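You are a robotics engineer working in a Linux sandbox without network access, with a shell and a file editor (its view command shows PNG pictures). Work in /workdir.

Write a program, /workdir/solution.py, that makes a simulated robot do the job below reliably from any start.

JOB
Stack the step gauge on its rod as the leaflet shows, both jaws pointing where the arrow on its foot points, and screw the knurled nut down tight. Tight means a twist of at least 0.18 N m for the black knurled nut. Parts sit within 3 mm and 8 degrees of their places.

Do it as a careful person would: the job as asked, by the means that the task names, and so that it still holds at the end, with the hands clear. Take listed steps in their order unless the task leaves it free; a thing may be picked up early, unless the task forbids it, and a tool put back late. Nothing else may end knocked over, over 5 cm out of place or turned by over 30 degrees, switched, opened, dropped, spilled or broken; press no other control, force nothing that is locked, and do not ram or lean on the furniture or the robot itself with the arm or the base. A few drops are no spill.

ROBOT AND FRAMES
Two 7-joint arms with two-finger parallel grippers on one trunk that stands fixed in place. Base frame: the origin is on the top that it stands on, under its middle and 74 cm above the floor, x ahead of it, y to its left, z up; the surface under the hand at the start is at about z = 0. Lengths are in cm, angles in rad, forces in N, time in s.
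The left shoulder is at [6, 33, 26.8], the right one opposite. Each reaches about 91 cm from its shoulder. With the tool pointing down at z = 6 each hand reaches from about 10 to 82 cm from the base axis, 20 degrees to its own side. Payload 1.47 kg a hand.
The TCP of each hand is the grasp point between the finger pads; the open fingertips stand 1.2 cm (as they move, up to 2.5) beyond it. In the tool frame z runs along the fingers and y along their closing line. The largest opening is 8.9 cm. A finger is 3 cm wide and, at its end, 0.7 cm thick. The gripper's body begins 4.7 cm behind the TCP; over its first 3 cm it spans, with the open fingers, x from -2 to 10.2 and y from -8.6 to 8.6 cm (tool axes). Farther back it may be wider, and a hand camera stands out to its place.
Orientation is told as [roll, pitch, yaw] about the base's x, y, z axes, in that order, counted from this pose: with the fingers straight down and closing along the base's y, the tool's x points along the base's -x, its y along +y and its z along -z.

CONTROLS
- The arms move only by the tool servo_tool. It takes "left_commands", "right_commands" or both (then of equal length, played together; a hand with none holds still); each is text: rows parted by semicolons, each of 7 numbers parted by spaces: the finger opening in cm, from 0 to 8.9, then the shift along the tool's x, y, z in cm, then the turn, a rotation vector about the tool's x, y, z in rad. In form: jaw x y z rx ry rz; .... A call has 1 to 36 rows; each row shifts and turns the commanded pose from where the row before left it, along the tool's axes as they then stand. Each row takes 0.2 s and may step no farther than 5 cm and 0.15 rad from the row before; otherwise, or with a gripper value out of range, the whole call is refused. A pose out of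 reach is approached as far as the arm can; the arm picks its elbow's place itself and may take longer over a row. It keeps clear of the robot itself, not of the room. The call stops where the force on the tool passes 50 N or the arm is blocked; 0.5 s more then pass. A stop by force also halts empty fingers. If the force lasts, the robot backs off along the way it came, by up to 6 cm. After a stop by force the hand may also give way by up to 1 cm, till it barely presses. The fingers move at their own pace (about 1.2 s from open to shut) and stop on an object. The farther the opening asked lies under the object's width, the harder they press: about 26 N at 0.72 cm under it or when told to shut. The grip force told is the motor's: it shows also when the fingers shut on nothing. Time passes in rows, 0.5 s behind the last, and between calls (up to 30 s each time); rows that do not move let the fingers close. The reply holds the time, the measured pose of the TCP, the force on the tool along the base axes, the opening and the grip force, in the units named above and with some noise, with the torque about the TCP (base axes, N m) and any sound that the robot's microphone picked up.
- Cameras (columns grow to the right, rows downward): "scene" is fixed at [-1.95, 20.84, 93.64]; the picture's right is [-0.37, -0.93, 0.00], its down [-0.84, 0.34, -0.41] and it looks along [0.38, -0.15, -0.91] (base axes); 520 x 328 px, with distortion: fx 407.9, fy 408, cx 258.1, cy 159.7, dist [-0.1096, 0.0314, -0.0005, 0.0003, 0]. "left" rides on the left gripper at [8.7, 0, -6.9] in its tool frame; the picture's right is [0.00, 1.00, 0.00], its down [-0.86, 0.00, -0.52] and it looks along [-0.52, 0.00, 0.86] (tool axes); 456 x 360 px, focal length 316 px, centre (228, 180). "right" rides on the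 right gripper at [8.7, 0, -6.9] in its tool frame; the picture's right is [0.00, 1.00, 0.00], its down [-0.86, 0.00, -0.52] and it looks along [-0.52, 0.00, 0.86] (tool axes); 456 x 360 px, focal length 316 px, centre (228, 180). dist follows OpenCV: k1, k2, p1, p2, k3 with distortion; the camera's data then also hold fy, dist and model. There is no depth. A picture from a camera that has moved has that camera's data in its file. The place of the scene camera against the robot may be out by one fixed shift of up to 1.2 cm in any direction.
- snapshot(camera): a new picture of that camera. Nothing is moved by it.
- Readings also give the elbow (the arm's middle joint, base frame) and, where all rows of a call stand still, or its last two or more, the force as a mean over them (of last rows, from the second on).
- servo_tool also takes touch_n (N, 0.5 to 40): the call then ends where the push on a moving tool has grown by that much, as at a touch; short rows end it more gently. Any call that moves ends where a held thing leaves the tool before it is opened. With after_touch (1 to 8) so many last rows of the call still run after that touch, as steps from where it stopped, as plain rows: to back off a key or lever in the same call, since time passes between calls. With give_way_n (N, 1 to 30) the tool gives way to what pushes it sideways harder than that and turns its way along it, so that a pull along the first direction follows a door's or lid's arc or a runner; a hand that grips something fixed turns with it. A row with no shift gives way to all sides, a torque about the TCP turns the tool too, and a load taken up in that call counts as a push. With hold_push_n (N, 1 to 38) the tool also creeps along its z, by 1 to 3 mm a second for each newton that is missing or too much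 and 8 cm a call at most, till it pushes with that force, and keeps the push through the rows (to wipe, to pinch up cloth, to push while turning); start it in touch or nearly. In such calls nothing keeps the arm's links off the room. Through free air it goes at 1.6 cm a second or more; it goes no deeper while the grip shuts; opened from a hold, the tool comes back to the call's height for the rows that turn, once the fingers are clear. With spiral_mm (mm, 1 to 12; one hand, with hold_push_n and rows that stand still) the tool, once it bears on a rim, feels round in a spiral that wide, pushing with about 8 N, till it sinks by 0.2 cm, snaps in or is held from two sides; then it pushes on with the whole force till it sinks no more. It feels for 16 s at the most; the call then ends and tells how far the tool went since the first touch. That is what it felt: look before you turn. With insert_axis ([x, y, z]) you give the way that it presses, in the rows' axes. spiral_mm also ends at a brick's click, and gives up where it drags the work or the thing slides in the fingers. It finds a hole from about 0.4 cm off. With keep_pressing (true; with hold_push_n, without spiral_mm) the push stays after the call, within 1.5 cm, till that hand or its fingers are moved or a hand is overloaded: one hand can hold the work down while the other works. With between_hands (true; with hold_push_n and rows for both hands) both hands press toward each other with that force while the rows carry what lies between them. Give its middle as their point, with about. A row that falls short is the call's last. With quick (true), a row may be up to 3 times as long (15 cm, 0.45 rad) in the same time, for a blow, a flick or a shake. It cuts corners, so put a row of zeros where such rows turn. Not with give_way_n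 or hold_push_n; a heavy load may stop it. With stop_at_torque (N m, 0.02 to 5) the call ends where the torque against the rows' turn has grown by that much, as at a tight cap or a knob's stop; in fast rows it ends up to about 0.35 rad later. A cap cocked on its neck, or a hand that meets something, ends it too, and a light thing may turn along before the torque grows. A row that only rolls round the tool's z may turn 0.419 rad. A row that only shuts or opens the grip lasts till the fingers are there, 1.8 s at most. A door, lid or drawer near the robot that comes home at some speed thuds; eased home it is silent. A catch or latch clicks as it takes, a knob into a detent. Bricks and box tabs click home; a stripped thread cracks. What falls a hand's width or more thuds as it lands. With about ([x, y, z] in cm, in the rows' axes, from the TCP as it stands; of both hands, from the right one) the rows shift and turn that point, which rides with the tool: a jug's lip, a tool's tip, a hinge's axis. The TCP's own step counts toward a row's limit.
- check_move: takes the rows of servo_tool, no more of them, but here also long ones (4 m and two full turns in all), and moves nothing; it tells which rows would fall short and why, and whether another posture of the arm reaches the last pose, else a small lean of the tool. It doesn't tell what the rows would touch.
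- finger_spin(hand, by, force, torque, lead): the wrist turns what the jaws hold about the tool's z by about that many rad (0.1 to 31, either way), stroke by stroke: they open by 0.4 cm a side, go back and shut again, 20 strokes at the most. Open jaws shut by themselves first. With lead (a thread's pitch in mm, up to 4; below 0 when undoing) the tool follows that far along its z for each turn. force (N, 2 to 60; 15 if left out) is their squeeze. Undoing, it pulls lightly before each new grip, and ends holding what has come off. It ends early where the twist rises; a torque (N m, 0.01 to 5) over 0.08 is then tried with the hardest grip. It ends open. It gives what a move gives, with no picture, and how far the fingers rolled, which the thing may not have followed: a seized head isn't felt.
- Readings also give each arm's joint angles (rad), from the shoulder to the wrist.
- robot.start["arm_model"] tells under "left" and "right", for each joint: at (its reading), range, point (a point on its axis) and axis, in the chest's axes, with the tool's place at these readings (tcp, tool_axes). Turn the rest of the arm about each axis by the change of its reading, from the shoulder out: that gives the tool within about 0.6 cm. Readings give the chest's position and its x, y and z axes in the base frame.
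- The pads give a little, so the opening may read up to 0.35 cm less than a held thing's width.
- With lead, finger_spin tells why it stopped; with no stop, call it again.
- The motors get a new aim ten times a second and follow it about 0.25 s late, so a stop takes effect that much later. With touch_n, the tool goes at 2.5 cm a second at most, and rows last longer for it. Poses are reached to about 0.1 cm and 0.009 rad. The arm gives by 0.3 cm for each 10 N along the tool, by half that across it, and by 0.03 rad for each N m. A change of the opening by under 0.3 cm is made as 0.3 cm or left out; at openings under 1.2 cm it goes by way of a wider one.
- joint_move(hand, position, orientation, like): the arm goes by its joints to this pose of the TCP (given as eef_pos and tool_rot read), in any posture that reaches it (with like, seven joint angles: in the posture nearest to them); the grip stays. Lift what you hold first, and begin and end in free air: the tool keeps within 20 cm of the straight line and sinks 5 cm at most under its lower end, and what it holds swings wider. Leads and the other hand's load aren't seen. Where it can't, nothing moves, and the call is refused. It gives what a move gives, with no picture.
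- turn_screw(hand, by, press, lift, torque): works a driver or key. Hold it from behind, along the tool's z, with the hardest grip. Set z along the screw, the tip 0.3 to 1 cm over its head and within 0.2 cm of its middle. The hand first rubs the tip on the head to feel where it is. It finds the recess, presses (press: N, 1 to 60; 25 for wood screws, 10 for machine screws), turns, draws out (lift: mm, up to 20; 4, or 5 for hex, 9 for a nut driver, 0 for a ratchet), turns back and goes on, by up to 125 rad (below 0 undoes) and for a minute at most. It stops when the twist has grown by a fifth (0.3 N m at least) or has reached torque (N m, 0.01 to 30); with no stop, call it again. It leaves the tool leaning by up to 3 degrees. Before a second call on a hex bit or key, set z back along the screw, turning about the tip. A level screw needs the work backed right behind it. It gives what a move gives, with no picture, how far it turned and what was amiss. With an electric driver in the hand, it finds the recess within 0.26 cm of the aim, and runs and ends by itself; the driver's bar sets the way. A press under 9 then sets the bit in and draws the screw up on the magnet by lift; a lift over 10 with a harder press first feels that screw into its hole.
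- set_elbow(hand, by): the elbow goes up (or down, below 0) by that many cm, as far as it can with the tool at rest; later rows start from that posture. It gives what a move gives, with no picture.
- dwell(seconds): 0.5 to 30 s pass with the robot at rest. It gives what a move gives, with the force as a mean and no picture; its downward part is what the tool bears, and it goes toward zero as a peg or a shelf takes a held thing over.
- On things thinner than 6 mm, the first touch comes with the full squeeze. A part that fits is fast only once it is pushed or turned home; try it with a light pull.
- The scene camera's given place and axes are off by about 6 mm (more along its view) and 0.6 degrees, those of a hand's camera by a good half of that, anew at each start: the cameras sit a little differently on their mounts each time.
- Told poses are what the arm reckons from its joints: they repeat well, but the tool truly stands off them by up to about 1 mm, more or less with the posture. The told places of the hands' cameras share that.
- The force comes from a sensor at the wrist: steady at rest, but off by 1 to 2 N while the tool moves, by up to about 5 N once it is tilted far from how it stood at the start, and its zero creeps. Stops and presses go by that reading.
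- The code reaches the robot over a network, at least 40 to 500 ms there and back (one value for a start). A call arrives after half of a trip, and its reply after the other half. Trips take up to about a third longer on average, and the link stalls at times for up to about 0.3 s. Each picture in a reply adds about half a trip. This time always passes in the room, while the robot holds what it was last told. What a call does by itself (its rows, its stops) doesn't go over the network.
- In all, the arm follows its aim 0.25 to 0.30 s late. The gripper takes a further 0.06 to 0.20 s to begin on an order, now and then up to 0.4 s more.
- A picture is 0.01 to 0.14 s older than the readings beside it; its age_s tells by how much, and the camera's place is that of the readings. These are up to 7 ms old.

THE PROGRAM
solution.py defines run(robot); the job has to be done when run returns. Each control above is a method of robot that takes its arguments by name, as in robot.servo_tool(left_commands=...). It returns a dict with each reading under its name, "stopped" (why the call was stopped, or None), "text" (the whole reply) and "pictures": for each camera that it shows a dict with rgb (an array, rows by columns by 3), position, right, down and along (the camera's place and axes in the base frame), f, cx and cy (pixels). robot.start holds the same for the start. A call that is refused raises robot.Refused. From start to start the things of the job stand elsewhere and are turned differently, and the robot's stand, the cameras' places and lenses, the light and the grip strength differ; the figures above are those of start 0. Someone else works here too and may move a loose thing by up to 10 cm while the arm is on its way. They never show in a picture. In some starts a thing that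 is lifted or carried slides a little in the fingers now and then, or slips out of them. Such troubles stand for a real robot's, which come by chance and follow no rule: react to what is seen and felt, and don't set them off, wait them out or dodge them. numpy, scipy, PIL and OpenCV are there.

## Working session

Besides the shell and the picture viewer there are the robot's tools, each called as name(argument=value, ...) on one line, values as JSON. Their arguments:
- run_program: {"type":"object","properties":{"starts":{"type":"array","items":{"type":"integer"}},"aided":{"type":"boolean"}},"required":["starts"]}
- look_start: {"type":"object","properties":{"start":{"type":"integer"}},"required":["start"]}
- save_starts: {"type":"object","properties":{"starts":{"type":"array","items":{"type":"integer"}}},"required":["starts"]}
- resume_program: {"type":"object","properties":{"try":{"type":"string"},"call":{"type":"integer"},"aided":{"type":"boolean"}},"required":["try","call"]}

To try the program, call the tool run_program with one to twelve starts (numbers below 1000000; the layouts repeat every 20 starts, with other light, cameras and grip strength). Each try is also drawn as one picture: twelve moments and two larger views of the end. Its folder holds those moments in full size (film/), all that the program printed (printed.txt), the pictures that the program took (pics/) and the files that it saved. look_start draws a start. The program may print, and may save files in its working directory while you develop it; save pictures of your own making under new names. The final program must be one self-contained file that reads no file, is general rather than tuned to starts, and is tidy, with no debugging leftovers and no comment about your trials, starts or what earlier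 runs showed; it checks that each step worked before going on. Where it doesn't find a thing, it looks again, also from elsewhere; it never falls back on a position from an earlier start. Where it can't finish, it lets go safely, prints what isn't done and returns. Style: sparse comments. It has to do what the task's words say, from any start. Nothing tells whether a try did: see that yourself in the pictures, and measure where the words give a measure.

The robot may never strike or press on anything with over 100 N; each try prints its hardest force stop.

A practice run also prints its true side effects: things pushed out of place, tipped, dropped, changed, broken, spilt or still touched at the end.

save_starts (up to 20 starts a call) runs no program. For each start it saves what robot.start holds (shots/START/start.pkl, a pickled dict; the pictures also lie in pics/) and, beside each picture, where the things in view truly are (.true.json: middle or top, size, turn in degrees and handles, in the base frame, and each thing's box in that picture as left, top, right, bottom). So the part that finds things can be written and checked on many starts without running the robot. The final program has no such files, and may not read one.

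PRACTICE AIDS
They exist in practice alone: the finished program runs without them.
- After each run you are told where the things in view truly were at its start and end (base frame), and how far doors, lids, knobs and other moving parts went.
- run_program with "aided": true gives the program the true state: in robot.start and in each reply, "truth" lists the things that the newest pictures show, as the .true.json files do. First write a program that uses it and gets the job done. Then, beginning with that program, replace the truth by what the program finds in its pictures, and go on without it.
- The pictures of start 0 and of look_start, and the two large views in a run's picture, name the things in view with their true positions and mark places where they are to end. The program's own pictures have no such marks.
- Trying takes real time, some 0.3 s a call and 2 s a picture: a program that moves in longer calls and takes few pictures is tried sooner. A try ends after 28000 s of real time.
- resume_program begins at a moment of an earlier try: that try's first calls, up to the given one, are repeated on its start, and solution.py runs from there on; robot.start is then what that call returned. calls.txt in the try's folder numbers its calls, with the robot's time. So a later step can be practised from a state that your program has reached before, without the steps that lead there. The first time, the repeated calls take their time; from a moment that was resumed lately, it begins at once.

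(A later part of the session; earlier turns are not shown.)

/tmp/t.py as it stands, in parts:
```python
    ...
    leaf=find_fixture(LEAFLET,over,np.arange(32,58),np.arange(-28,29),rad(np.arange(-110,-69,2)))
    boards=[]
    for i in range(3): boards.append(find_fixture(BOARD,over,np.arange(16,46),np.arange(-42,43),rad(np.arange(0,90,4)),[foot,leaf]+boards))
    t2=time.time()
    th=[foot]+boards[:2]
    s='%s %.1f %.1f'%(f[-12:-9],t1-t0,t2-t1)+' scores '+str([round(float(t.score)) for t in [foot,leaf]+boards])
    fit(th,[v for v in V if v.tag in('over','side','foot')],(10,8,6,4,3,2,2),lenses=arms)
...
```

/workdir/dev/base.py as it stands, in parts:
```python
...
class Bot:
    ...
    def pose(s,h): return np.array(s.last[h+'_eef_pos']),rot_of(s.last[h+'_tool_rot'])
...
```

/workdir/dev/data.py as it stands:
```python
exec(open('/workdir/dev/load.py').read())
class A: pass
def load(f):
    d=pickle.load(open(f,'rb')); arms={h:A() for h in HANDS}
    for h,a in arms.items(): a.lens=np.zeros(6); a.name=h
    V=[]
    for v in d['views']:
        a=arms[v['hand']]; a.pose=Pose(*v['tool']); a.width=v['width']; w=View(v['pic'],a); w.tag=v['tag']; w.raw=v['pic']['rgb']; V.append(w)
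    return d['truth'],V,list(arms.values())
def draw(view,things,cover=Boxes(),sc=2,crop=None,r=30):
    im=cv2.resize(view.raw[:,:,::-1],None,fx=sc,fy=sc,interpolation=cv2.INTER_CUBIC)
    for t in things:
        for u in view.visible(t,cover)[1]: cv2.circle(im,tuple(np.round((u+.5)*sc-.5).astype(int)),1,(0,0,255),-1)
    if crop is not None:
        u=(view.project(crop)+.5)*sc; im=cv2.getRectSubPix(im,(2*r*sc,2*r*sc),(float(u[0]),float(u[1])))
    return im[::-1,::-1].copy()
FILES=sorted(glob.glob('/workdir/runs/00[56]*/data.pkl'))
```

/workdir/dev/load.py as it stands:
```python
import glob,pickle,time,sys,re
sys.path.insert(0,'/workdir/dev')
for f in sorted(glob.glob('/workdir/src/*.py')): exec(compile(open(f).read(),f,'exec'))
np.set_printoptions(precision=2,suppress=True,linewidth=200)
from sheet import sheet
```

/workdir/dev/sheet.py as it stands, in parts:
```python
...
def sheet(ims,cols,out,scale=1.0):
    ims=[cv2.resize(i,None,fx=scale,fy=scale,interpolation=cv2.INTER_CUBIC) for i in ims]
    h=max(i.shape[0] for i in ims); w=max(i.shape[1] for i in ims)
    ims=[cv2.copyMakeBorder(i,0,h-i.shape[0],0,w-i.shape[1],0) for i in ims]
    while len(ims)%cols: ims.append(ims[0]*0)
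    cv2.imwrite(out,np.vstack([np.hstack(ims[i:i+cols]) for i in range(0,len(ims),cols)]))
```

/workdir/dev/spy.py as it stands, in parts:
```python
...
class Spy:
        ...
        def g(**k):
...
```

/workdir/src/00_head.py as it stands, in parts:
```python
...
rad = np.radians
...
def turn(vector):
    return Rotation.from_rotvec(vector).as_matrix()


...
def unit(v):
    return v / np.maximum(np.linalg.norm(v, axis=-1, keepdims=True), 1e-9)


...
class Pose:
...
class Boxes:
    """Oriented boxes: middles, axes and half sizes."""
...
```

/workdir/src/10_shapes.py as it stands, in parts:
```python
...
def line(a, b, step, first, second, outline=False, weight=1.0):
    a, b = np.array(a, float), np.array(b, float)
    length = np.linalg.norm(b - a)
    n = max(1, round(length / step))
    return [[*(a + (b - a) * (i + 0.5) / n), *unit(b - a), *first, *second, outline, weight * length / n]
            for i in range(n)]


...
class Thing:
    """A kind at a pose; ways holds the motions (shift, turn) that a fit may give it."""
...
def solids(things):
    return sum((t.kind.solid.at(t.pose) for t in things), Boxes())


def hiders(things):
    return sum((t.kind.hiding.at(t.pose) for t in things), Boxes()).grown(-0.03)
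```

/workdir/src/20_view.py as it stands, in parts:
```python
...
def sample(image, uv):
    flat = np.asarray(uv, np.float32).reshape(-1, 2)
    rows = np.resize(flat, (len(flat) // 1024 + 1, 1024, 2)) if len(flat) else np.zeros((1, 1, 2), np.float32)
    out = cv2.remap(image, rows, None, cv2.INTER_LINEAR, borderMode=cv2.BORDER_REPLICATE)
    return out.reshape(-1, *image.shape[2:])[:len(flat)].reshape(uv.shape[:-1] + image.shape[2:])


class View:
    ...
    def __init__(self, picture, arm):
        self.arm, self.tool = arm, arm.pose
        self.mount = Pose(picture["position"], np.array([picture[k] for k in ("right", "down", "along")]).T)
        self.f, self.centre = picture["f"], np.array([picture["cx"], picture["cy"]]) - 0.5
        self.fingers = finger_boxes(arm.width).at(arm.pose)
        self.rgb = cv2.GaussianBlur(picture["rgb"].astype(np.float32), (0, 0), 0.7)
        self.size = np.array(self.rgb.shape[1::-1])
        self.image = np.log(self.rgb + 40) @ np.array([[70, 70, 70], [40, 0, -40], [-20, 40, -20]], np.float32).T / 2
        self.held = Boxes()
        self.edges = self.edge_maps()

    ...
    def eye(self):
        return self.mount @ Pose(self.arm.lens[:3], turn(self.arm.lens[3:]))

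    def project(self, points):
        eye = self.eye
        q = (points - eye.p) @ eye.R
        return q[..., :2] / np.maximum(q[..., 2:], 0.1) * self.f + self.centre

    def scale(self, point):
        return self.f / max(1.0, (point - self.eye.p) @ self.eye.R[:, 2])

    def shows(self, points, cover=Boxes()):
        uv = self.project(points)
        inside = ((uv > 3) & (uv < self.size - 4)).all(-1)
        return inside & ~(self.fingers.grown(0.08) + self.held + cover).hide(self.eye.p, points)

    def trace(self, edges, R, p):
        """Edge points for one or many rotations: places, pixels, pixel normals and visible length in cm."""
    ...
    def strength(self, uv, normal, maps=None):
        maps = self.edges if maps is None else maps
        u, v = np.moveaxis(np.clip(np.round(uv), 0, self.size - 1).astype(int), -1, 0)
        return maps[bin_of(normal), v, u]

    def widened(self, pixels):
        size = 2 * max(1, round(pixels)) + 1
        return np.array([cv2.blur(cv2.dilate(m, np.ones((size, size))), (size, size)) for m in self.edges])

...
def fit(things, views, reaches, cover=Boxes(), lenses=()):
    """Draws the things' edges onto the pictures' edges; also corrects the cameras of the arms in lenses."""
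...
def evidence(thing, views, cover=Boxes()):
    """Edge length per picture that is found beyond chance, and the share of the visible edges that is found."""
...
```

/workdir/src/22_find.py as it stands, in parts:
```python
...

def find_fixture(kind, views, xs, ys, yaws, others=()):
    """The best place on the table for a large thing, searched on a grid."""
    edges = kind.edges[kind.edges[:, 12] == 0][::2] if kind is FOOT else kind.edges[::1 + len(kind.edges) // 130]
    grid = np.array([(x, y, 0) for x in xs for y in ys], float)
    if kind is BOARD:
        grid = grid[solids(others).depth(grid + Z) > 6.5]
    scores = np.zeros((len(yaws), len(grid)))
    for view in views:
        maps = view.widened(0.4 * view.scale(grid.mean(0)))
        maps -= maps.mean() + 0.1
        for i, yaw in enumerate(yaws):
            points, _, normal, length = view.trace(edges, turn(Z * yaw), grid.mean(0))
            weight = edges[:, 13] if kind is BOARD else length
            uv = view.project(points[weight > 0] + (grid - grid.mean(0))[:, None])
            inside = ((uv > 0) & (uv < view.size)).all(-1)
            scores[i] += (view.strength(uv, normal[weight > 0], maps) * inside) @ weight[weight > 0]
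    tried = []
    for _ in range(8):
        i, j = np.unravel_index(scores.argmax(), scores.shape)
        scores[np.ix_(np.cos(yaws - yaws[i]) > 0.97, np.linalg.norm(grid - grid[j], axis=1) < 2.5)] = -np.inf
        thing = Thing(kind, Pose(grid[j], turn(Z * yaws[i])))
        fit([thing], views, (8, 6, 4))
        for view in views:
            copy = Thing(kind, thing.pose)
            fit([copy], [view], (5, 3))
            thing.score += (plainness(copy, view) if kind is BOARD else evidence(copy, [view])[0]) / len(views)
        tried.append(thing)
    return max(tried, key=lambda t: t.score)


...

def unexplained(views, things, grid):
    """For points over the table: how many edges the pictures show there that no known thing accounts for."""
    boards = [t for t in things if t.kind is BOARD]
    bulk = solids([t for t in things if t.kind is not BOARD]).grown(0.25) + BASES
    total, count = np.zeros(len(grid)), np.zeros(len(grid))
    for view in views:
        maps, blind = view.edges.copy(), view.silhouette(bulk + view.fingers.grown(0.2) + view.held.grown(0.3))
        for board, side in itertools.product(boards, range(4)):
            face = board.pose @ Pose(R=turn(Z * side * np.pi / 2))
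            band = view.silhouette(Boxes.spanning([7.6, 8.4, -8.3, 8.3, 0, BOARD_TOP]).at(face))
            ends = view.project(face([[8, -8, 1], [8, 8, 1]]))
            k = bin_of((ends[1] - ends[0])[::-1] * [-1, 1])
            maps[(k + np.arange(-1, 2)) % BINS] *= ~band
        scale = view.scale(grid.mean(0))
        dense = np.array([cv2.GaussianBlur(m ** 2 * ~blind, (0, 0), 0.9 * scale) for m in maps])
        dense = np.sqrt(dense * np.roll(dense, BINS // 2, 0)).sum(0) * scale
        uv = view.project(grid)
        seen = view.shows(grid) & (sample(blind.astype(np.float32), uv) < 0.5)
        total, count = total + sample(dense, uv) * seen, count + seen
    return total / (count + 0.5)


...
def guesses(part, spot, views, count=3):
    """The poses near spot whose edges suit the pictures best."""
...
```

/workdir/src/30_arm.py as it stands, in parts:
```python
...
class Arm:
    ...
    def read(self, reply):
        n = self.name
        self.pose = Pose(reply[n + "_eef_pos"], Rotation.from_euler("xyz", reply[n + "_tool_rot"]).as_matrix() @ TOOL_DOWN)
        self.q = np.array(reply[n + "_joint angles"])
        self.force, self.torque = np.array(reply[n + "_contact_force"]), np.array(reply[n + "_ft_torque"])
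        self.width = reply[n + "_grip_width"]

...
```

View /workdir/v/a.png

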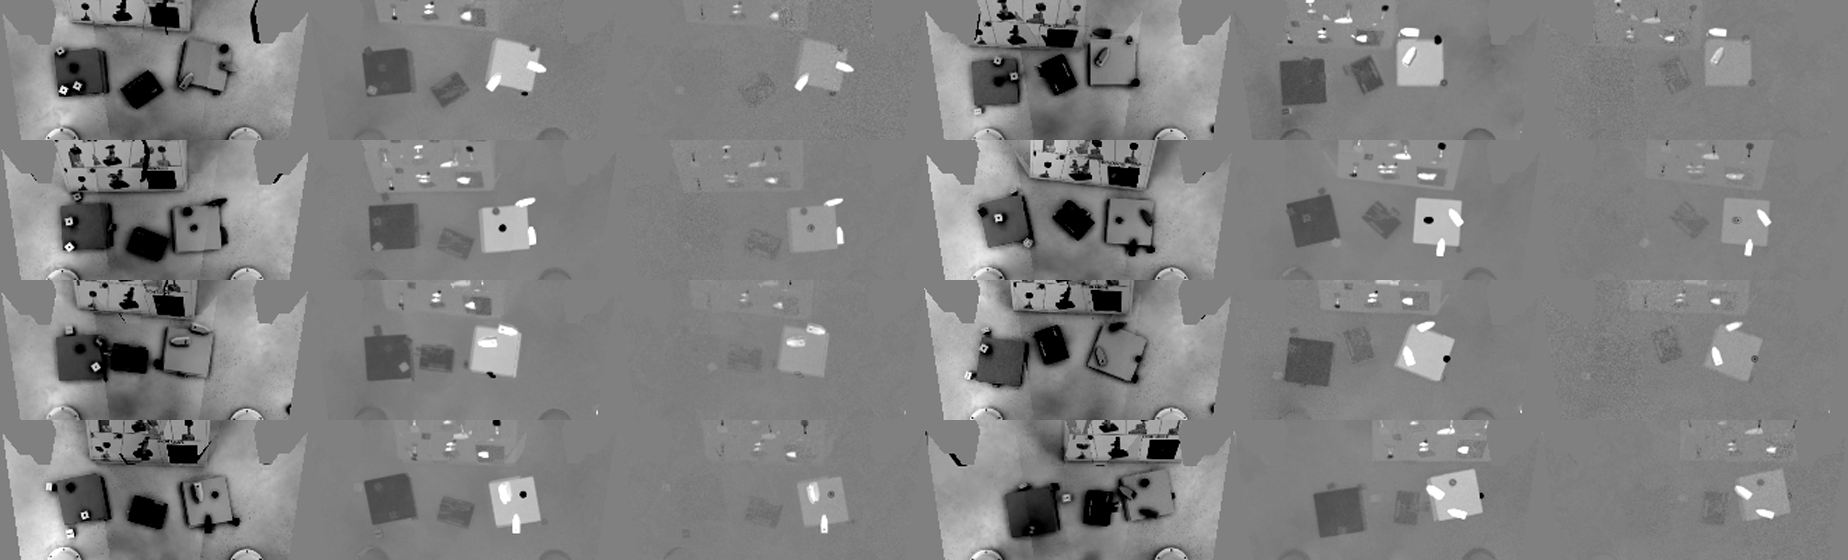

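```bash
cd /workdir && python3 - <<'E'
s=open('src/22_find.py').read()
i=s.index('def find_fixture'); j=s.index('def unexplained')
s=s[:i]+'''def table_grid(xs, ys, z):
    return np.array([(x, y, z) for x in xs for y in ys], float)


def find_fixture(kind, views, xs, ys, yaws):
    """The best place on the table for a large thing, searched on a grid."""
    edges = kind.edges[kind.edges[:, 12] == 0][::2] if kind is FOOT else kind.edges[::1 + len(kind.edges) // 130]
    grid = table_grid(xs, ys, 0)
    scores = np.zeros((len(yaws), len(grid)))
    for view in views:
        maps = view.widened(0.4 * view.scale(grid.mean(0)))
        maps -= maps.mean() + 0.1
        for i, yaw in enumerate(yaws):
            points, _, normal, length = view.trace(edges, turn(Z * yaw), grid.mean(0))
            uv = view.project(points[length > 0] + (grid - grid.mean(0))[:, None])
            inside = ((uv > 0) & (uv < view.size)).all(-1)
            scores[i] += (view.strength(uv, normal[length > 0], maps) * inside) @ length[length > 0]
    tried = []
    for _ in range(8):
        i, j = np.unravel_index(scores.argmax(), scores.shape)
        scores[np.ix_(np.cos(yaws - yaws[i]) > 0.97, np.linalg.norm(grid - grid[j], axis=1) < 2.5)] = -np.inf
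        thing = Thing(kind, Pose(grid[j], turn(Z * yaws[i])))
        fit([thing], views, (8, 6, 4))
        for view in views:
            copy = Thing(kind, thing.pose)
            fit([copy], [view], (5, 3))
            thing.score += evidence(copy, [view])[0] / len(views)
        tried.append(thing)
    return max(tried, key=lambda t: t.score)


def find_boards(views, others):
    """The grey board is a square that is bluer than the table, the beige one a redder square."""
    xs, ys = np.arange(4, 62, 0.4), np.arange(-58, 58, 0.4)
    grid, total, count = table_grid(xs, ys, BOARD_TOP), 0.0, 0.0
    for view in views:
        seen = view.shows(grid, solids(others))
        red = sample(view.image, view.project(grid))[:, 1]
        total, count = total + (red - np.median(red[seen])) * seen, count + seen
    tint = np.clip(total / np.maximum(count, 1), -1.8, 3.0).reshape(len(xs), -1).astype(np.float32)
    yaws, offsets = rad(np.arange(0, 90, 3)), table_grid(np.arange(-36, 37) * 0.4, np.arange(-36, 37) * 0.4, 0)
    scores = []
    for yaw in yaws:
        reach = np.abs(offsets @ turn(Z * yaw)).max(1).reshape(73, 73)
        inner, outer = reach < 8, (reach >= 8) & (reach < 10)
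        scores.append(cv2.filter2D(tint, -1, inner / inner.sum() - outer / outer.sum()).ravel())
    boards = []
    for signed in (-np.array(scores), np.array(scores)):
        i, j = np.unravel_index(signed.argmax(), signed.shape)
        boards.append(Thing(BOARD, Pose(grid[j] * [1, 1, 0], turn(Z * yaws[i]))))
        boards[-1].score = signed[i, j]
    return boards


'''+s[j:]
open('src/22_find.py','w').write(s)
s=open('/tmp/t.py').read()
s=s.replace("    boards=[]\n","").replace("    for i in range(3): boards.append(find_fixture(BOARD,over,np.arange(16,46),np.arange(-42,43),rad(np.arange(0,90,4)),[foot,leaf]+boards))","    boards=find_boards(over,[foot,leaf])").replace("round(float(t.score))","round(float(t.score),1)")
open('/tmp/t.py','w').write(s)
E
python3 /tmp/t.py; cp /tmp/t.py dev/t_fix.py
cat >> dev/data.py <<'E'
FIX=pickle.load(open('/workdir/dev/fix.pkl','rb')) if glob.glob('/workdir/dev/fix.pkl') else {}
def scene(f):
    T,V,arms=load(f)
    for a,l in zip(arms,FIX[f]['lens']): a.lens=l
    K={k.name:k for k in (FOOT,BOARD,LEAFLET)}
    return T,V,[Thing(K[n],Pose(p,R)) for n,p,R in FIX[f]['things']]
def kind_of(t):
    for w,k in (('tall',TALL),('white',WHITE),('short',SHORT),('carbide',CARBIDE),('jaw',JAW),('collar',COLLAR),('nut',NUT)):
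        if w in t['name']: return k
E
cat > /tmp/a.py <<'E'
exec(open('/workdir/dev/data.py').read())
ims=[]
xs,ys=np.arange(58,8,-.4),np.arange(55,-55,-.4); g=table_grid(xs,ys,1.8)
for f in FILES:
    T,V,th=scene(f); W=[v for v in V if v.tag in('over','side')]
    t0=time.time(); e=unexplained(W,th,g); 
    P=[t for t in T if kind_of(t)]
    near=np.min([np.linalg.norm(g[:,:2]-t['centre'][:2],axis=1) for t in P],0)
    print(f[-12:-9],len(W),'%.1f'%(time.time()-t0),np.array([e[np.linalg.norm(g[:,:2]-t['centre'][:2],axis=1)<1.2].max() for t in P]),'else %.2f'%e[near>4].max())
    ims.append(np.clip(e*100,0,255).astype(np.uint8).reshape(len(xs),-1))
sheet(ims,4,'v/a.png',1.5)
E
python3 /tmp/a.py
```

```text
101 2.3 2.3 scores [33.6, 81.7, 1.4, 2.3] | [0.01 0.  ] -0.1 | [ 0.03 -0.03] 0.1 | [0.07 0.13] -0.4 | [ 0.72 -0.29] 0.2 0.3
102 2.2 2.2 scores [34.8, 68.7, 1.4, 2.2] | [-0.11 -0.06] 0.6 | [-0.14 -0.02] 0.1 | [-0.03 -0.06] -0.4 | [-0.21  0.11] -0.3 0.3
103 1.9 2.1 scores [34.7, 79.9, 1.5, 1.9] | [0.03 0.03] -0.3 | [0.06 0.05] -0.4 | [ 0.01 -0.07] -0.0 | [0.14 0.05] -1.0 0.3
104 2.0 2.0 scores [31.9, 81.7, 1.5, 2.1] | [0.03 0.03] 0.1 | [0.12 0.05] -0.1 | [-0.04 -0.1 ] 0.3 | [-0.07 -0.  ] 1.3 0.3
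105 1.7 2.1 scores [28.3, 70.1, 1.3, 2.1] | [-0.03 -0.08] 0.2 | [ 0.02 -0.07] -0.1 | [-0.03  0.1 ] 0.6 | [0.28 0.26] -0.9 0.3
106 1.8 2.1 scores [31.1, 78.5, 1.5, 2.2] | [0.02 0.02] 0.2 | [-0.05 -0.05] -0.2 | [0.07 0.02] 0.4 | [-0.03 -0.14] 0.4 0.3
107 1.8 2.1 scores [32.5, 87.1, 1.4, 1.6] | [ 0.01 -0.01] 0.0 | [ 0.1  -0.02] 0.1 | [-0.05 -0.07] 0.1 | [ 0.27 -0.17] -0.5 0.3
108 2.0 2.1 scores [35.0, 98.6, 1.5, 2.1] | [-0.02 -0.06] -0.7 | [ 0.02 -0.15] -0.3 | [-0.03  0.07] -0.3 | [ 0.73 -0.34] 0.7 0.3
109 2.0 2.3 scores [29.0, 71.5, 1.4, 2.2] | [-0.08  0.04] -0.1 | [-0.02  0.12] -0.1 | [-0.04  0.16] -0.1 | [0.34 0.36] -1.0 0.3
110 2.2 2.1 scores [31.5, 68.4, 1.4, 2.1] | [0.07 0.13] 0.2 | [-0.06  0.04] 0.6 | [0.21 0.06] 0.3 | [0.36 0.18] 1.3 0.3
111 1.9 2.1 scores [26.0, 77.4, 1.5, 2.2] | [-0.11 -0.01] -0.5 | [0.01 0.01] -0.2 | [-0.1   0.09] -0.3 | [ 0.53 -0.29] -2.1 0.3
112 1.9 2.1 scores [32.5, 69.7, 1.4, 2.1] | [ 0.02 -0.07] 0.5 | [ 0.05 -0.05] 0.6 | [0.1 0. ] 0.6 | [0.32 0.03] 0.8 0.3
114 1.9 2.2 scores [28.6, 82.3, 1.6, 2.2] | [-0.03 -0.08] 0.2 | [-0.08 -0.12] -0.5 | [-0.05 -0.02] 0.4 | [0.49 0.23] 0.2 0.3
118 2.1 2.2 scores [34.0, 71.2, 1.6, 2.1] | [ 0.   -0.05] -0.6 | [ 0.09 -0.02] 0.3 | [-0.07 -0.04] 0.3 | [-0.06  0.13] 0.3 0.3
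101 10 0.6 [10.97  4.88  9.94  8.4   7.18 12.48  8.72 11.52] else 3.87
102 10 0.5 [ 8.32  7.81 11.06  8.28  5.49 12.16  8.57 12.04] else 4.43
103 10 0.5 [ 9.08  5.01  8.79 11.04  6.86 12.77  8.48 11.72] else 3.20
104 10 0.5 [ 8.15  3.89  7.24  9.29  4.68 10.54  8.65 10.23] else 2.46
105 10 0.5 [12.74  5.66 12.01 10.79  4.67  8.89  8.95  8.53] else 4.01
106 10 0.5 [ 8.77  8.17  8.94  9.8   6.1   9.75  8.32 10.65] else 5.36
107 10 0.5 [11.83  5.27  7.64  6.36  9.25 11.54 11.39] else 10.06
108 10 0.5 [12.48  6.64  9.08  9.28  6.86  9.13 11.65 11.22] else 4.56
109 10 0.5 [ 9.65  5.56 11.75  9.75  8.13  9.25  7.77 10.96] else 5.68
110 10 0.5 [10.18  4.8   9.71  6.29  7.83  9.07  8.93 10.71] else 4.74
111 10 0.5 [10.71  7.59 11.19 10.6   4.82 12.5  11.79 10.93] else 6.54
112 10 0.5 [10.08  6.17 11.43  8.34  5.01  8.92  6.58 10.77] else 3.41
114 10 0.5 [ 6.99 10.87 10.01  8.02  9.36 10.99] else 10.02
118 10 0.5 [ 9.54  6.22 11.04  8.75  6.01  9.5  10.06  9.99] else 4.29
```

View /workdir/v/a.png

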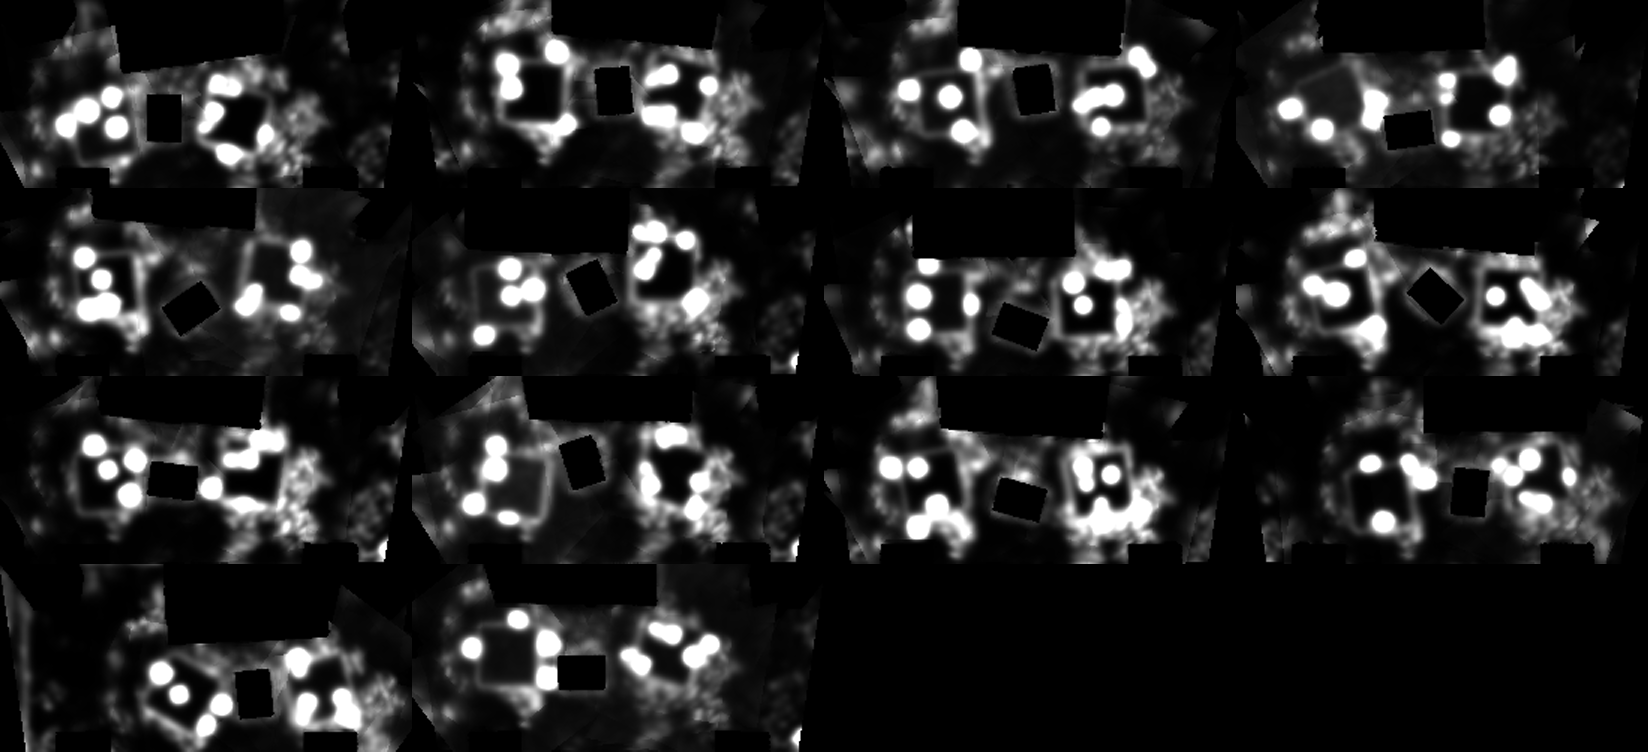

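```bash
cd /workdir && cat >> src/22_find.py <<'E'


def colour(thing, views, cover):
    """Brightness and redness of a part against the table, and how much darker its bore is than its face."""
    part, rows = thing.kind, []
    ring = np.c_[0.6 * part.outline[::len(part.outline) // 4], np.zeros(len(part.outline[::len(part.outline) // 4]))]
    for view in views:
        side = np.sign((view.eye.p - thing.pose.p) @ thing.pose.R[:, 2]) * part.height / 2 * Z
        points = thing.pose(np.r_[ring + side, 0.5 * ring])
        seen = view.shows(points, cover)
        if seen.sum() > 3:
            rows.append(np.median(sample(view.image, view.project(points[seen])), 0)[:2] - view.table[:2])
    return np.median(rows, 0) if rows else np.full(2, np.nan)
E
python3 - <<'E'
s=open('/workdir/src/20_view.py').read()
s=s.replace("        self.held = Boxes()\n","        self.table = np.median(self.image[::4, ::4][self.rgb[::4, ::4, 1] > np.median(self.rgb)], 0)\n        self.held = Boxes()\n")
open('/workdir/src/20_view.py','w').write(s)
E
cat > /tmp/b.py <<'E'
exec(open('/workdir/dev/data.py').read())
rng=np.random.default_rng(0)
for f in FILES[int(sys.argv[1])::2]:
    T,V,th=scene(f); W=[v for v in V if v.tag in('over','side')]; cover=hiders(th)
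    for t in T:
        k=kind_of(t)
        if not k: continue
        t0=time.time()
        spot=np.r_[t['centre'][:2]+rng.uniform(-.7,.7,2),1.8]
        U=sorted([v for v in W if v.shows(spot+Z*.3,hiders(th[:1]))],key=lambda v:-v.scale(spot))[:5]
        res=[]
        for part in ([JAW] if k is JAW else [TALL,WHITE,SHORT,CARBIDE,COLLAR,NUT]):
            best=None
            for g in guesses(part,spot,U):
                fit([g],U,(3,2.5,2,1.5),cover); g.score,g.share=evidence(g,U,cover)
                if best is None or g.score>best.score: best=g
            res.append(best)
        res.sort(key=lambda g:-g.score); own=[g for g in res if g.kind is k][0]; riv=[g for g in res if g.kind is not k][:1]
        print(f[-12:-9],'%-8s'%t['name'][:8],len(U),'t%3d'%t['tilt'],'%3d'%np.degrees(own.tilt),own.middle-t['centre'],'%.1f %.2f'%(own.score,own.share),colour(own,U,cover).round(0),
              *['%s %.1f'%(g.kind.name[:8],g.score) for g in riv],'!!' if riv and riv[0].score>own.score else '','%.1fs'%(time.time()-t0))
E
export OMP_NUM_THREADS=1 OPENBLAS_NUM_THREADS=1; python3 /tmp/b.py 0 > /tmp/o0 & python3 /tmp/b.py 1 > /tmp/o1; wait; cat /tmp/o0 /tmp/o1 | sort -k2,3 -s
```

```text
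101 black kn 5 t 90  69 [ 0.42 -0.    0.11] 5.0 0.71 [-113.   -1.] 15 mm st 5.0 !! 0.5s
103 black kn 5 t  0  21 [ 0.19 -0.09 -0.3 ] 6.9 0.82 [-99.  -2.] 10 mm ca 7.1 !! 0.5s
105 black kn 5 t  0   8 [ 0.06  0.18 -0.09] 7.3 0.86 [-95.  -1.] 10 mm ca 6.6  0.6s
107 black kn 5 t  0   5 [-0.03 -0.11 -0.18] 7.3 0.93 [-102.   -1.] 15 mm st 6.9  0.7s
109 black kn 5 t 90  88 [-0.07  0.2  -0.09] 5.7 0.77 [-123.   -1.] 10 mm ca 5.8 !! 0.6s
111 black kn 5 t 40  20 [-0.26 -0.19 -0.23] 6.7 0.76 [-118.   -1.] 15 mm st 5.8  0.6s
102 black kn 5 t 90  85 [-0.05  0.   -0.05] 5.9 0.79 [-107.   -1.] 15 mm st 5.7  0.6s
104 black kn 5 t  0   5 [-0.02  0.01 -0.2 ] 6.9 0.90 [-97.  -2.] 10 mm ca 6.9  0.5s
106 black kn 5 t 10   8 [ 0.06  0.02 -0.22] 7.7 0.84 [-89.  -2.] 15 mm st 6.5  0.6s
108 black kn 5 t 52  11 [-0.21  0.03 -0.3 ] 5.6 0.72 [-117.   -1.] 15 mm st 5.4  0.6s
110 black kn 5 t 90  83 [0.33 0.1  0.14] 4.5 0.76 [-117.   -0.] 15 mm st 4.8 !! 0.6s
112 black kn 5 t  0   4 [ 0.04 -0.01 -0.12] 7.6 0.90 [-105.   -1.] 10 mm ca 6.8  0.6s
118 black kn 5 t  0   5 [-0.12  0.02 -0.11] 7.9 0.89 [-100.   -2.] 15 mm st 6.5  0.5s
101 blue thr 5 t 59  59 [0.12 0.25 0.  ] 4.0 0.83 [-47. -15.] 10 mm ca 3.4  0.6s
103 blue thr 5 t  0  11 [ 0.1  -0.03 -0.14] 6.1 0.85 [-79. -17.] 30 mm st 3.3  0.5s
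105 blue thr 5 t 90  13 [0.35 0.06 0.57] 3.4 0.61 [-62. -12.] 10 mm ca 2.9  0.6s
107 blue thr 5 t  0   6 [-0.05 -0.13 -0.15] 6.1 0.91 [-44. -18.] nut 4.6  0.6s
109 blue thr 5 t 90  83 [ 0.09  0.05 -0.01] 3.1 0.85 [-72. -15.] 10 mm ca 2.9  0.6s
111 blue thr 5 t  0   4 [-0.09  0.09 -0.07] 7.0 0.94 [-57. -17.] 10 mm ca 4.4  0.6s
114 blue thr 5 t  0   2 [-0.04 -0.1   0.02] 7.8 0.92 [-39. -18.] nut 3.8  0.6s
102 blue thr 5 t  0   4 [-0.04 -0.01 -0.06] 7.0 0.90 [-64. -16.] nut 4.0  0.6s
104 blue thr 5 t 90  36 [ 0.34 -0.3   0.56] 3.3 0.61 [-70. -12.] 10 mm ca 2.3  0.5s
106 blue thr 5 t  0   6 [-0.02 -0.02 -0.1 ] 6.5 0.87 [-66. -16.] nut 3.4  0.6s
108 blue thr 5 t  0   6 [0.   0.11 0.27] 7.7 0.92 [-62. -18.] nut 4.8  0.6s
110 blue thr 5 t  0   4 [ 0.17  0.09 -0.23] 6.0 0.89 [-63. -16.] 10 mm ca 3.7  0.6s
112 blue thr 5 t 90  87 [ 0.06  0.12 -0.11] 3.3 0.87 [-78. -12.] 10 mm ca 2.9  0.6s
118 blue thr 5 t180   4 [-0.26  0.01  0.01] 6.9 0.86 [-55. -18.] 10 mm ca 3.1  0.6s
101 grey car 5 t  0   1 [-0.01 -0.07 -0.12] 7.2 0.86 [-59.  -1.] 20 mm ce 7.3 !! 0.6s
103 grey car 5 t180   0 [ 0.    0.04 -0.01] 10.0 0.92 [-59.  -2.] 15 mm st 9.6  0.5s
105 grey car 5 t  0   1 [-0.03 -0.03 -0.  ] 9.9 0.90 [-59.  -1.] 20 mm ce 7.4  0.5s
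107 grey car 5 t 90  81 [0.01 0.21 0.02] 5.2 0.78 [-75.  -1.] 15 mm st 4.5  0.6s
109 grey car 5 t  0   0 [ 0.04 -0.01 -0.06] 6.5 0.84 [-62.  -1.] 15 mm st 6.4  0.6s
111 grey car 5 t  0  10 [ 0.05 -0.05  0.01] 7.6 0.84 [-55.  -1.] 15 mm st 7.2  0.6s
114 grey car 5 t  0   1 [-0.1  -0.09 -0.04] 7.9 0.87 [-63.  -2.] 15 mm st 7.0  0.6s
102 grey car 5 t 58  57 [-0.01 -0.01  0.08] 6.4 0.85 [-85.  -1.] 15 mm st 5.3  0.6s
104 grey car 5 t180   1 [ 0.04  0.01 -0.12] 8.7 0.86 [-70.  -1.] 15 mm st 8.3  0.6s
106 grey car 5 t  0   1 [-0.05 -0.05  0.11] 8.5 0.82 [-60.  -2.] 15 mm st 6.4  0.5s
108 grey car 5 t  0   3 [ 0.09 -0.09 -0.08] 8.6 0.89 [-57.  -1.] 15 mm st 7.5  0.6s
110 grey car 5 t 90  84 [0.04 0.01 0.32] 5.1 0.80 [-37.  -1.] 15 mm st 4.2  0.6s
112 grey car 5 t 53  56 [-0.02 -0.07 -0.04] 6.7 0.83 [-74.  -1.] 20 mm ce 5.3  0.6s
118 grey car 5 t 90  89 [ 0.06 -0.1   0.01] 7.7 0.89 [-74.  -1.] 15 mm st 5.3  0.5s
101 measurin 5 t  0   0 [-0.1   0.1   0.08] 14.7 0.88 [-32.  12.]  0.3s
101 measurin 5 t  0   1 [ 0.05  0.02 -0.02] 10.4 0.86 [-30.  12.]  0.2s
103 measurin 5 t 59  62 [ 0.12 -0.14 -0.25] 11.4 0.81 [-40.   9.]  0.2s
103 measurin 5 t  0   7 [ 0.08 -0.06 -0.14] 11.2 0.83 [-59.  12.]  0.2s
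105 measurin 5 t  0   2 [0.02 0.1  0.02] 11.8 0.81 [-24.  11.]  0.2s
105 measurin 5 t  0   3 [ 0.04 -0.02  0.08] 13.1 0.82 [-50.  11.]  0.2s
107 measurin 5 t 46  45 [-0.08 -0.11 -0.16] 12.0 0.83 [-49.  10.]  0.2s
107 measurin 5 t  0   2 [-0.09 -0.15 -0.09] 10.1 0.88 [-51.  12.]  0.2s
109 measurin 5 t  0   0 [-0.05  0.1  -0.01] 14.5 0.89 [-51.  11.]  0.3s
109 measurin 5 t  0   0 [-0.1   0.11  0.  ] 15.2 0.91 [-52.  12.]  0.3s
111 measurin 5 t  0   0 [-0.06  0.07 -0.  ] 15.4 0.91 [-30.  12.]  0.3s
111 measurin 5 t  0   0 [-0.04  0.08 -0.06] 11.9 0.87 [-52.  12.]  0.3s
114 measurin 5 t 30  31 [ 0.   -0.06 -0.12] 10.9 0.79 [-69.  11.]  0.3s
114 measurin 5 t  0   6 [-0.01 -0.1  -0.05] 11.8 0.86 [-45.  12.]  0.3s
102 measurin 5 t  0   3 [-0.03  0.04 -0.09] 11.4 0.85 [-28.  13.]  0.3s
102 measurin 5 t  0   2 [-0.03 -0.03  0.01] 12.9 0.84 [-60.  11.]  0.2s
104 measurin 5 t  0   1 [ 0.05 -0.07 -0.09] 7.5 0.74 [-21.  13.]  0.2s
104 measurin 5 t 25  27 [-0.12 -0.11 -0.12] 9.5 0.76 [-53.  12.]  0.2s
106 measurin 5 t  0  20 [ 0.01  0.03 -0.02] 12.2 0.84 [-49.  12.]  0.2s
106 measurin 5 t180   1 [ 0.06  0.02 -0.1 ] 15.0 0.89 [-48.  12.]  0.2s
108 measurin 5 t  0   0 [-0.04  0.24  0.27] 14.3 0.87 [-42.  13.]  0.2s
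108 measurin 5 t 26  28 [0.13 0.22 0.21] 10.5 0.78 [-61.  12.]  0.3s
110 measurin 5 t 30  30 [ 0.15  0.07 -0.11] 11.4 0.80 [-66.  12.]  0.2s
110 measurin 5 t  0   4 [ 0.13  0.08 -0.21] 10.9 0.85 [-54.  12.]  0.2s
112 measurin 5 t  0   0 [ 0.05 -0.01 -0.02] 13.3 0.85 [-38.  11.]  0.3s
112 measurin 5 t  0   2 [ 0.12  0.04 -0.06] 12.4 0.88 [-47.  12.]  0.2s
118 measurin 5 t  0   0 [-0.12 -0.02  0.  ] 13.8 0.86 [-43.  12.]  0.2s
118 measurin 5 t  0   0 [-0.09 -0.02  0.04] 13.5 0.85 [-34.  12.]  0.2s
101 short st 5 t  0   0 [ 0.01 -0.02 -0.18] 8.0 0.92 [ 0. -1.] 10 mm ca 9.8 !! 0.6s
103 short st 5 t  0   0 [ 0.02  0.01 -0.11] 8.1 0.93 [-4. -1.] 10 mm ca 9.9 !! 0.6s
105 short st 5 t  0   1 [ 0.05  0.01 -0.11] 7.9 0.88 [ 5. -1.] 10 mm ca 9.0 !! 0.6s
107 short st 5 t180   1 [ 0.12  0.02 -0.2 ] 10.0 0.89 [-12.  -1.] 10 mm ca 9.4  0.6s
109 short st 5 t  0  12 [ 0.04  0.16 -0.03] 8.1 0.81 [-14.  -1.] 10 mm ca 8.9 !! 0.6s
111 short st 5 t  0   1 [ 0.02 -0.03 -0.08] 7.6 0.90 [ 2. -1.] 10 mm ca 9.7 !! 0.6s
114 short st 5 t 90  80 [-0.07  0.16  0.01] 6.0 0.76 [-36.  -1.] 10 mm ca 6.0  0.6s
102 short st 5 t  0   0 [-0.14  0.03 -0.09] 7.8 0.91 [ 1. -1.] 10 mm ca 9.7 !! 0.6s
104 short st 5 t  0   1 [ 0.03  0.14 -0.05] 7.3 0.87 [12. -1.] 10 mm ca 9.1 !! 0.5s
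106 short st 5 t  0   0 [-0.06  0.04 -0.06] 9.0 0.85 [-3. -1.] 10 mm ca 8.6  0.6s
108 short st 5 t 90  89 [ 0.02 -0.13 -0.08] 6.7 0.82 [-44.  -1.] 10 mm ca 5.9  0.6s
110 short st 5 t 90  89 [-0.09  0.06  0.  ] 7.5 0.82 [-27.  -1.] 10 mm ca 5.6  0.6s
112 short st 5 t 90  88 [ 0.01 -0.03 -0.09] 6.3 0.78 [-28.  -1.] 10 mm ca 5.4  0.6s
118 short st 5 t 90  88 [ 0.12 -0.05 -0.06] 6.5 0.80 [-51.  -1.] 10 mm ca 5.6  0.6s
101 tall ste 5 t  0   0 [ 0.    0.03 -0.14] 8.4 0.88 [11. -1.] 20 mm ce 9.9 !! 0.6s
103 tall ste 5 t 90  89 [-0.04  0.09 -0.03] 10.1 0.84 [-38.  -1.] 15 mm st 7.2  0.6s
105 tall ste 5 t  0   0 [ 0.02 -0.01 -0.1 ] 8.4 0.89 [ 3. -1.] 20 mm ce 10.3 !! 0.6s
107 tall ste 5 t  0   0 [ 0.1   0.03 -0.2 ] 8.4 0.91 [ 8. -1.] 20 mm ce 9.9 !! 0.6s
109 tall ste 5 t 90  89 [-0.03  0.02 -0.08] 7.7 0.79 [-17.  -1.] 20 mm ce 6.3  0.7s
111 tall ste 5 t 90  89 [ 0.02  0.05 -0.09] 9.2 0.83 [-32.  -1.] 15 mm st 5.5  0.6s
102 tall ste 5 t  0   0 [-0.07  0.02 -0.13] 8.6 0.85 [ 4. -1.] 10 mm ca 6.5  0.6s
104 tall ste 5 t 90  89 [ 0.17  0.09 -0.09] 8.2 0.77 [-17.  -1.] 15 mm st 5.8  0.5s
106 tall ste 5 t  0   0 [-0.04 -0.05 -0.01] 9.4 0.82 [-4. -1.] 20 mm ce 9.2  0.6s
108 tall ste 5 t  0   0 [ 0.01 -0.16 -0.13] 8.8 0.91 [-0. -1.] 15 mm st 9.0 !! 0.6s
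110 tall ste 5 t  0   1 [-0.07  0.12 -0.09] 8.4 0.88 [ 9. -1.] 20 mm ce 9.4 !! 0.6s
112 tall ste 5 t  0   0 [ 0.02 -0.06 -0.16] 7.7 0.85 [-28.  -1.] 20 mm ce 9.3 !! 0.6s
118 tall ste 5 t 90  89 [ 0.03 -0.03 -0.07] 9.1 0.82 [-39.  -1.] 15 mm st 6.5  0.6s
101 white ce 5 t 90  89 [ 0.02 -0.03 -0.08] 7.9 0.83 [-14.   0.] 15 mm st 6.1  0.6s
103 white ce 5 t  0   1 [ 0.04  0.1  -0.06] 8.9 0.90 [6. 1.] 15 mm st 9.8 !! 0.6s
105 white ce 5 t  0   2 [ 0.05 -0.04 -0.05] 9.5 0.90 [19.  1.] 15 mm st 10.2 !! 0.6s
109 white ce 5 t  0  11 [0.11 0.16 0.08] 8.5 0.81 [13.  0.] 15 mm st 9.9 !! 0.6s
111 white ce 5 t 90  87 [ 0.08 -0.05 -0.08] 7.9 0.84 [-9.  0.] 15 mm st 6.4  0.6s
114 white ce 5 t 90  89 [-0.07 -0.07 -0.02] 7.4 0.80 [-20.   1.] 10 mm ca 6.6  0.6s
102 white ce 5 t 90  89 [-0.02  0.04 -0.09] 7.2 0.79 [-21.   1.] 10 mm ca 6.4  0.6s
104 white ce 5 t  5   4 [-0.01 -0.01 -0.11] 8.8 0.86 [7. 1.] 15 mm st 9.4 !! 0.5s
106 white ce 5 t 90  87 [-0.06 -0.01  0.02] 7.0 0.80 [-11.  -0.] 10 mm ca 5.7  0.5s
108 white ce 5 t 46  47 [ 0.05 -0.06 -0.07] 8.6 0.82 [-11.   1.] 30 mm st 5.9  0.6s
110 white ce 5 t 90  89 [-0.06 -0.02 -0.01] 7.4 0.82 [-14.   0.] 15 mm st 6.2  0.6s
112 white ce 5 t180   3 [ 0.07 -0.15 -0.03] 8.6 0.83 [9. 1.] 15 mm st 8.7 !! 0.6s
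118 white ce 5 t 90  85 [ 0.02 -0.15 -0.09] 7.5 0.85 [-26.   0.] 15 mm st 6.3  0.6s
```

```bash
cd /workdir && cat > /tmp/a.py <<'E'
exec(open('/workdir/dev/data.py').read())
ims=[]
for n,ws in (('101',('tall','short','nut','collar')),('105',('collar','white')),('108',('nut','short')),('111',('nut',)),('110',('nut','carbide')),('104',('collar',)),('107',('carbide',))):
    f=[f for f in FILES if 'start'+n in f][0]; T,V,th=scene(f)
    for w in ws:
        i=[i for i,t in enumerate(T) if w in t['name']][0]; c=np.array(T[i]['centre'])
        U=[v for v in V if v.tag=='part%d'%i]+sorted([v for v in V if v.tag=='side' and v.shows(c)],key=lambda v:-v.scale(c))[:3]
        for v in U[:4]:
            r=int(2.8*v.scale(c)); im=draw(v,[],crop=c,r=r,sc=4); im=cv2.resize(im,(200,200),interpolation=cv2.INTER_AREA)
            im=(255*(im/255.)**.7).astype(np.uint8); cv2.putText(im,'%s %s %d'%(n,w,T[i]['tilt']),(2,12),0,.4,(0,0,255)); ims.append(im)
sheet(ims,8,'v/a.png',1)
E
python3 /tmp/a.py
```

```text
(no output)
```

View /workdir/v/a.png

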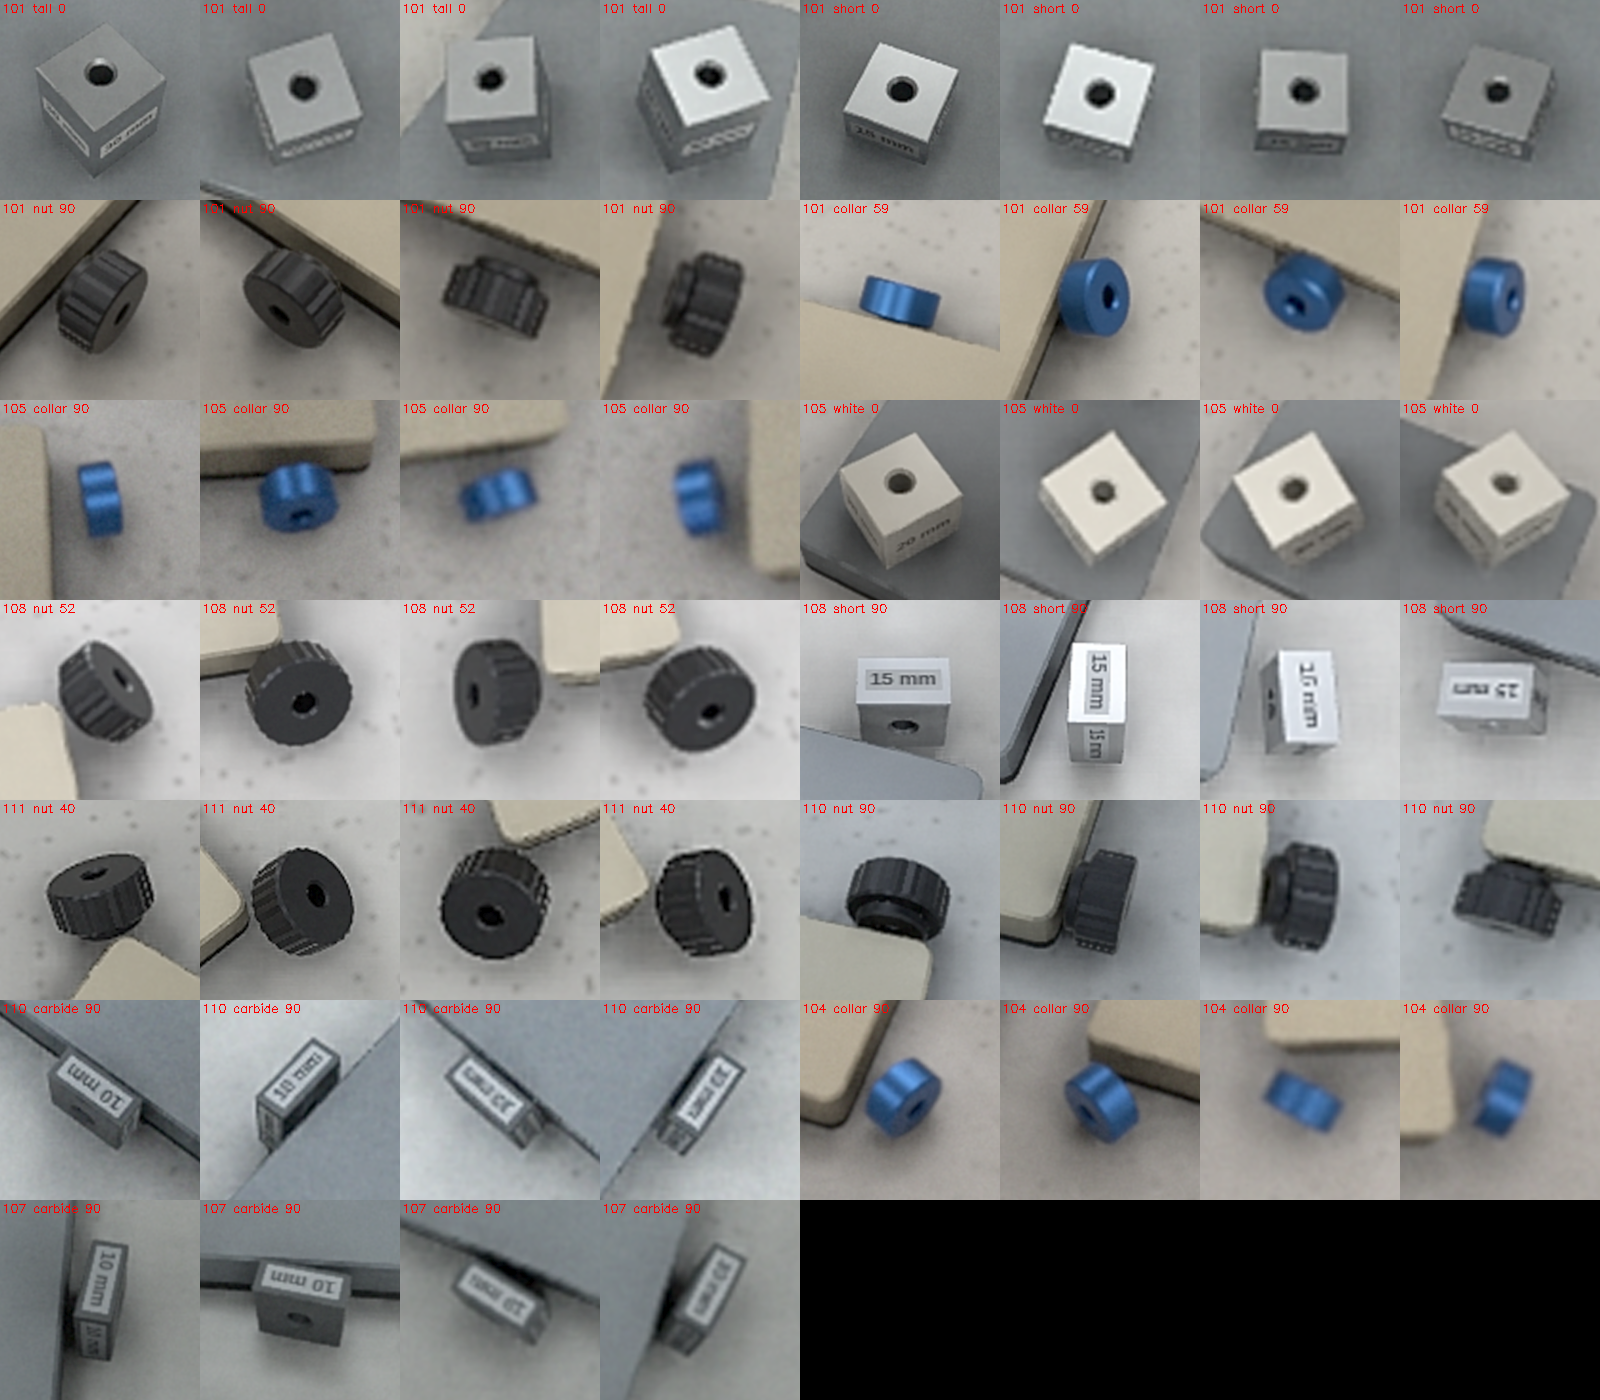

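```bash
cd /workdir && cat > /tmp/a.py <<'E'
exec(open('/workdir/dev/data.py').read())
ims=[]
def rect(v,o,a,b,R=2.0,n=400):
    s=(np.arange(n)-n/2+.5)/n*2*R
    im=sample(v.raw.astype(np.float32),v.project(o+s[None,:,None]*a-s[:,None,None]*b)); im=(255*(im/255.)**.6).astype(np.uint8)[:,:,::-1].copy()
    for k in range(0,n,10):
        L=12 if k%50==0 else 4
        cv2.line(im,(k,0),(k,L),(0,0,255)); cv2.line(im,(0,k),(L,k),(0,0,255)); cv2.line(im,(k,n),(k,n-L),(0,0,255)); cv2.line(im,(n,k),(n-L,k),(0,0,255))
    return im
for n,w in (('108','short'),('118','carbide'),('103','tall'),('111','white'),('118','tall'),('110','nut'),('102','nut'),('109','nut'),('101','nut')):
    f=[f for f in FILES if 'start'+n in f][0]; T,V,th=scene(f); cover=hiders(th)
    i=[i for i,t in enumerate(T) if w in t['name']][0]; c=np.array(T[i]['centre'])
    C=[v for v in V if v.tag=='part%d'%i]; U=C+sorted([v for v in V if v.tag=='side' and v.shows(c)],key=lambda v:-v.scale(c))[:3]
    G=list(guesses(kind_of(T[i]),np.r_[c[:2],1.8],U))
    for g in G: fit([g],U,(4,3,2.5,2,1.5),cover); g.score=evidence(g,U,cover)[0]
    g=max(G,key=lambda g:g.score); ax=g.pose.R[:,2]
    if w!='nut':
        k=np.abs(g.pose.R[2,:2]).argmax(); up=g.pose.R[:,k]*np.sign(g.pose.R[2,k])
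        ims.append(rect(C[0],g.pose.p+1.2*up,np.cross(ax,up),ax))
    else:
        A=[v for v in V if v.shows(c,cover) and v.scale(c)>8]; A.sort(key=lambda v:abs(unit(v.eye.p-c)@ax)-.01*v.scale(c))
        for v in A[:2]: ims.append(rect(v,g.pose.p,unit(np.cross(ax,v.eye.p-c)),ax))
sheet(ims[:12],4,'v/a.png',1)
E
python3 /tmp/a.py
```

```text
Traceback (most recent call last):
  File "/tmp/a.py", line 11, in <module>
    f=[f for f in FILES if 'start'+n in f][0]; T,V,th=scene(f); cover=hiders(th)
                                                      ~~~~~^^^
  File "<string>", line 20, in scene
  File "<string>", line 4, in load
TypeError: 'list' object is not callable
```

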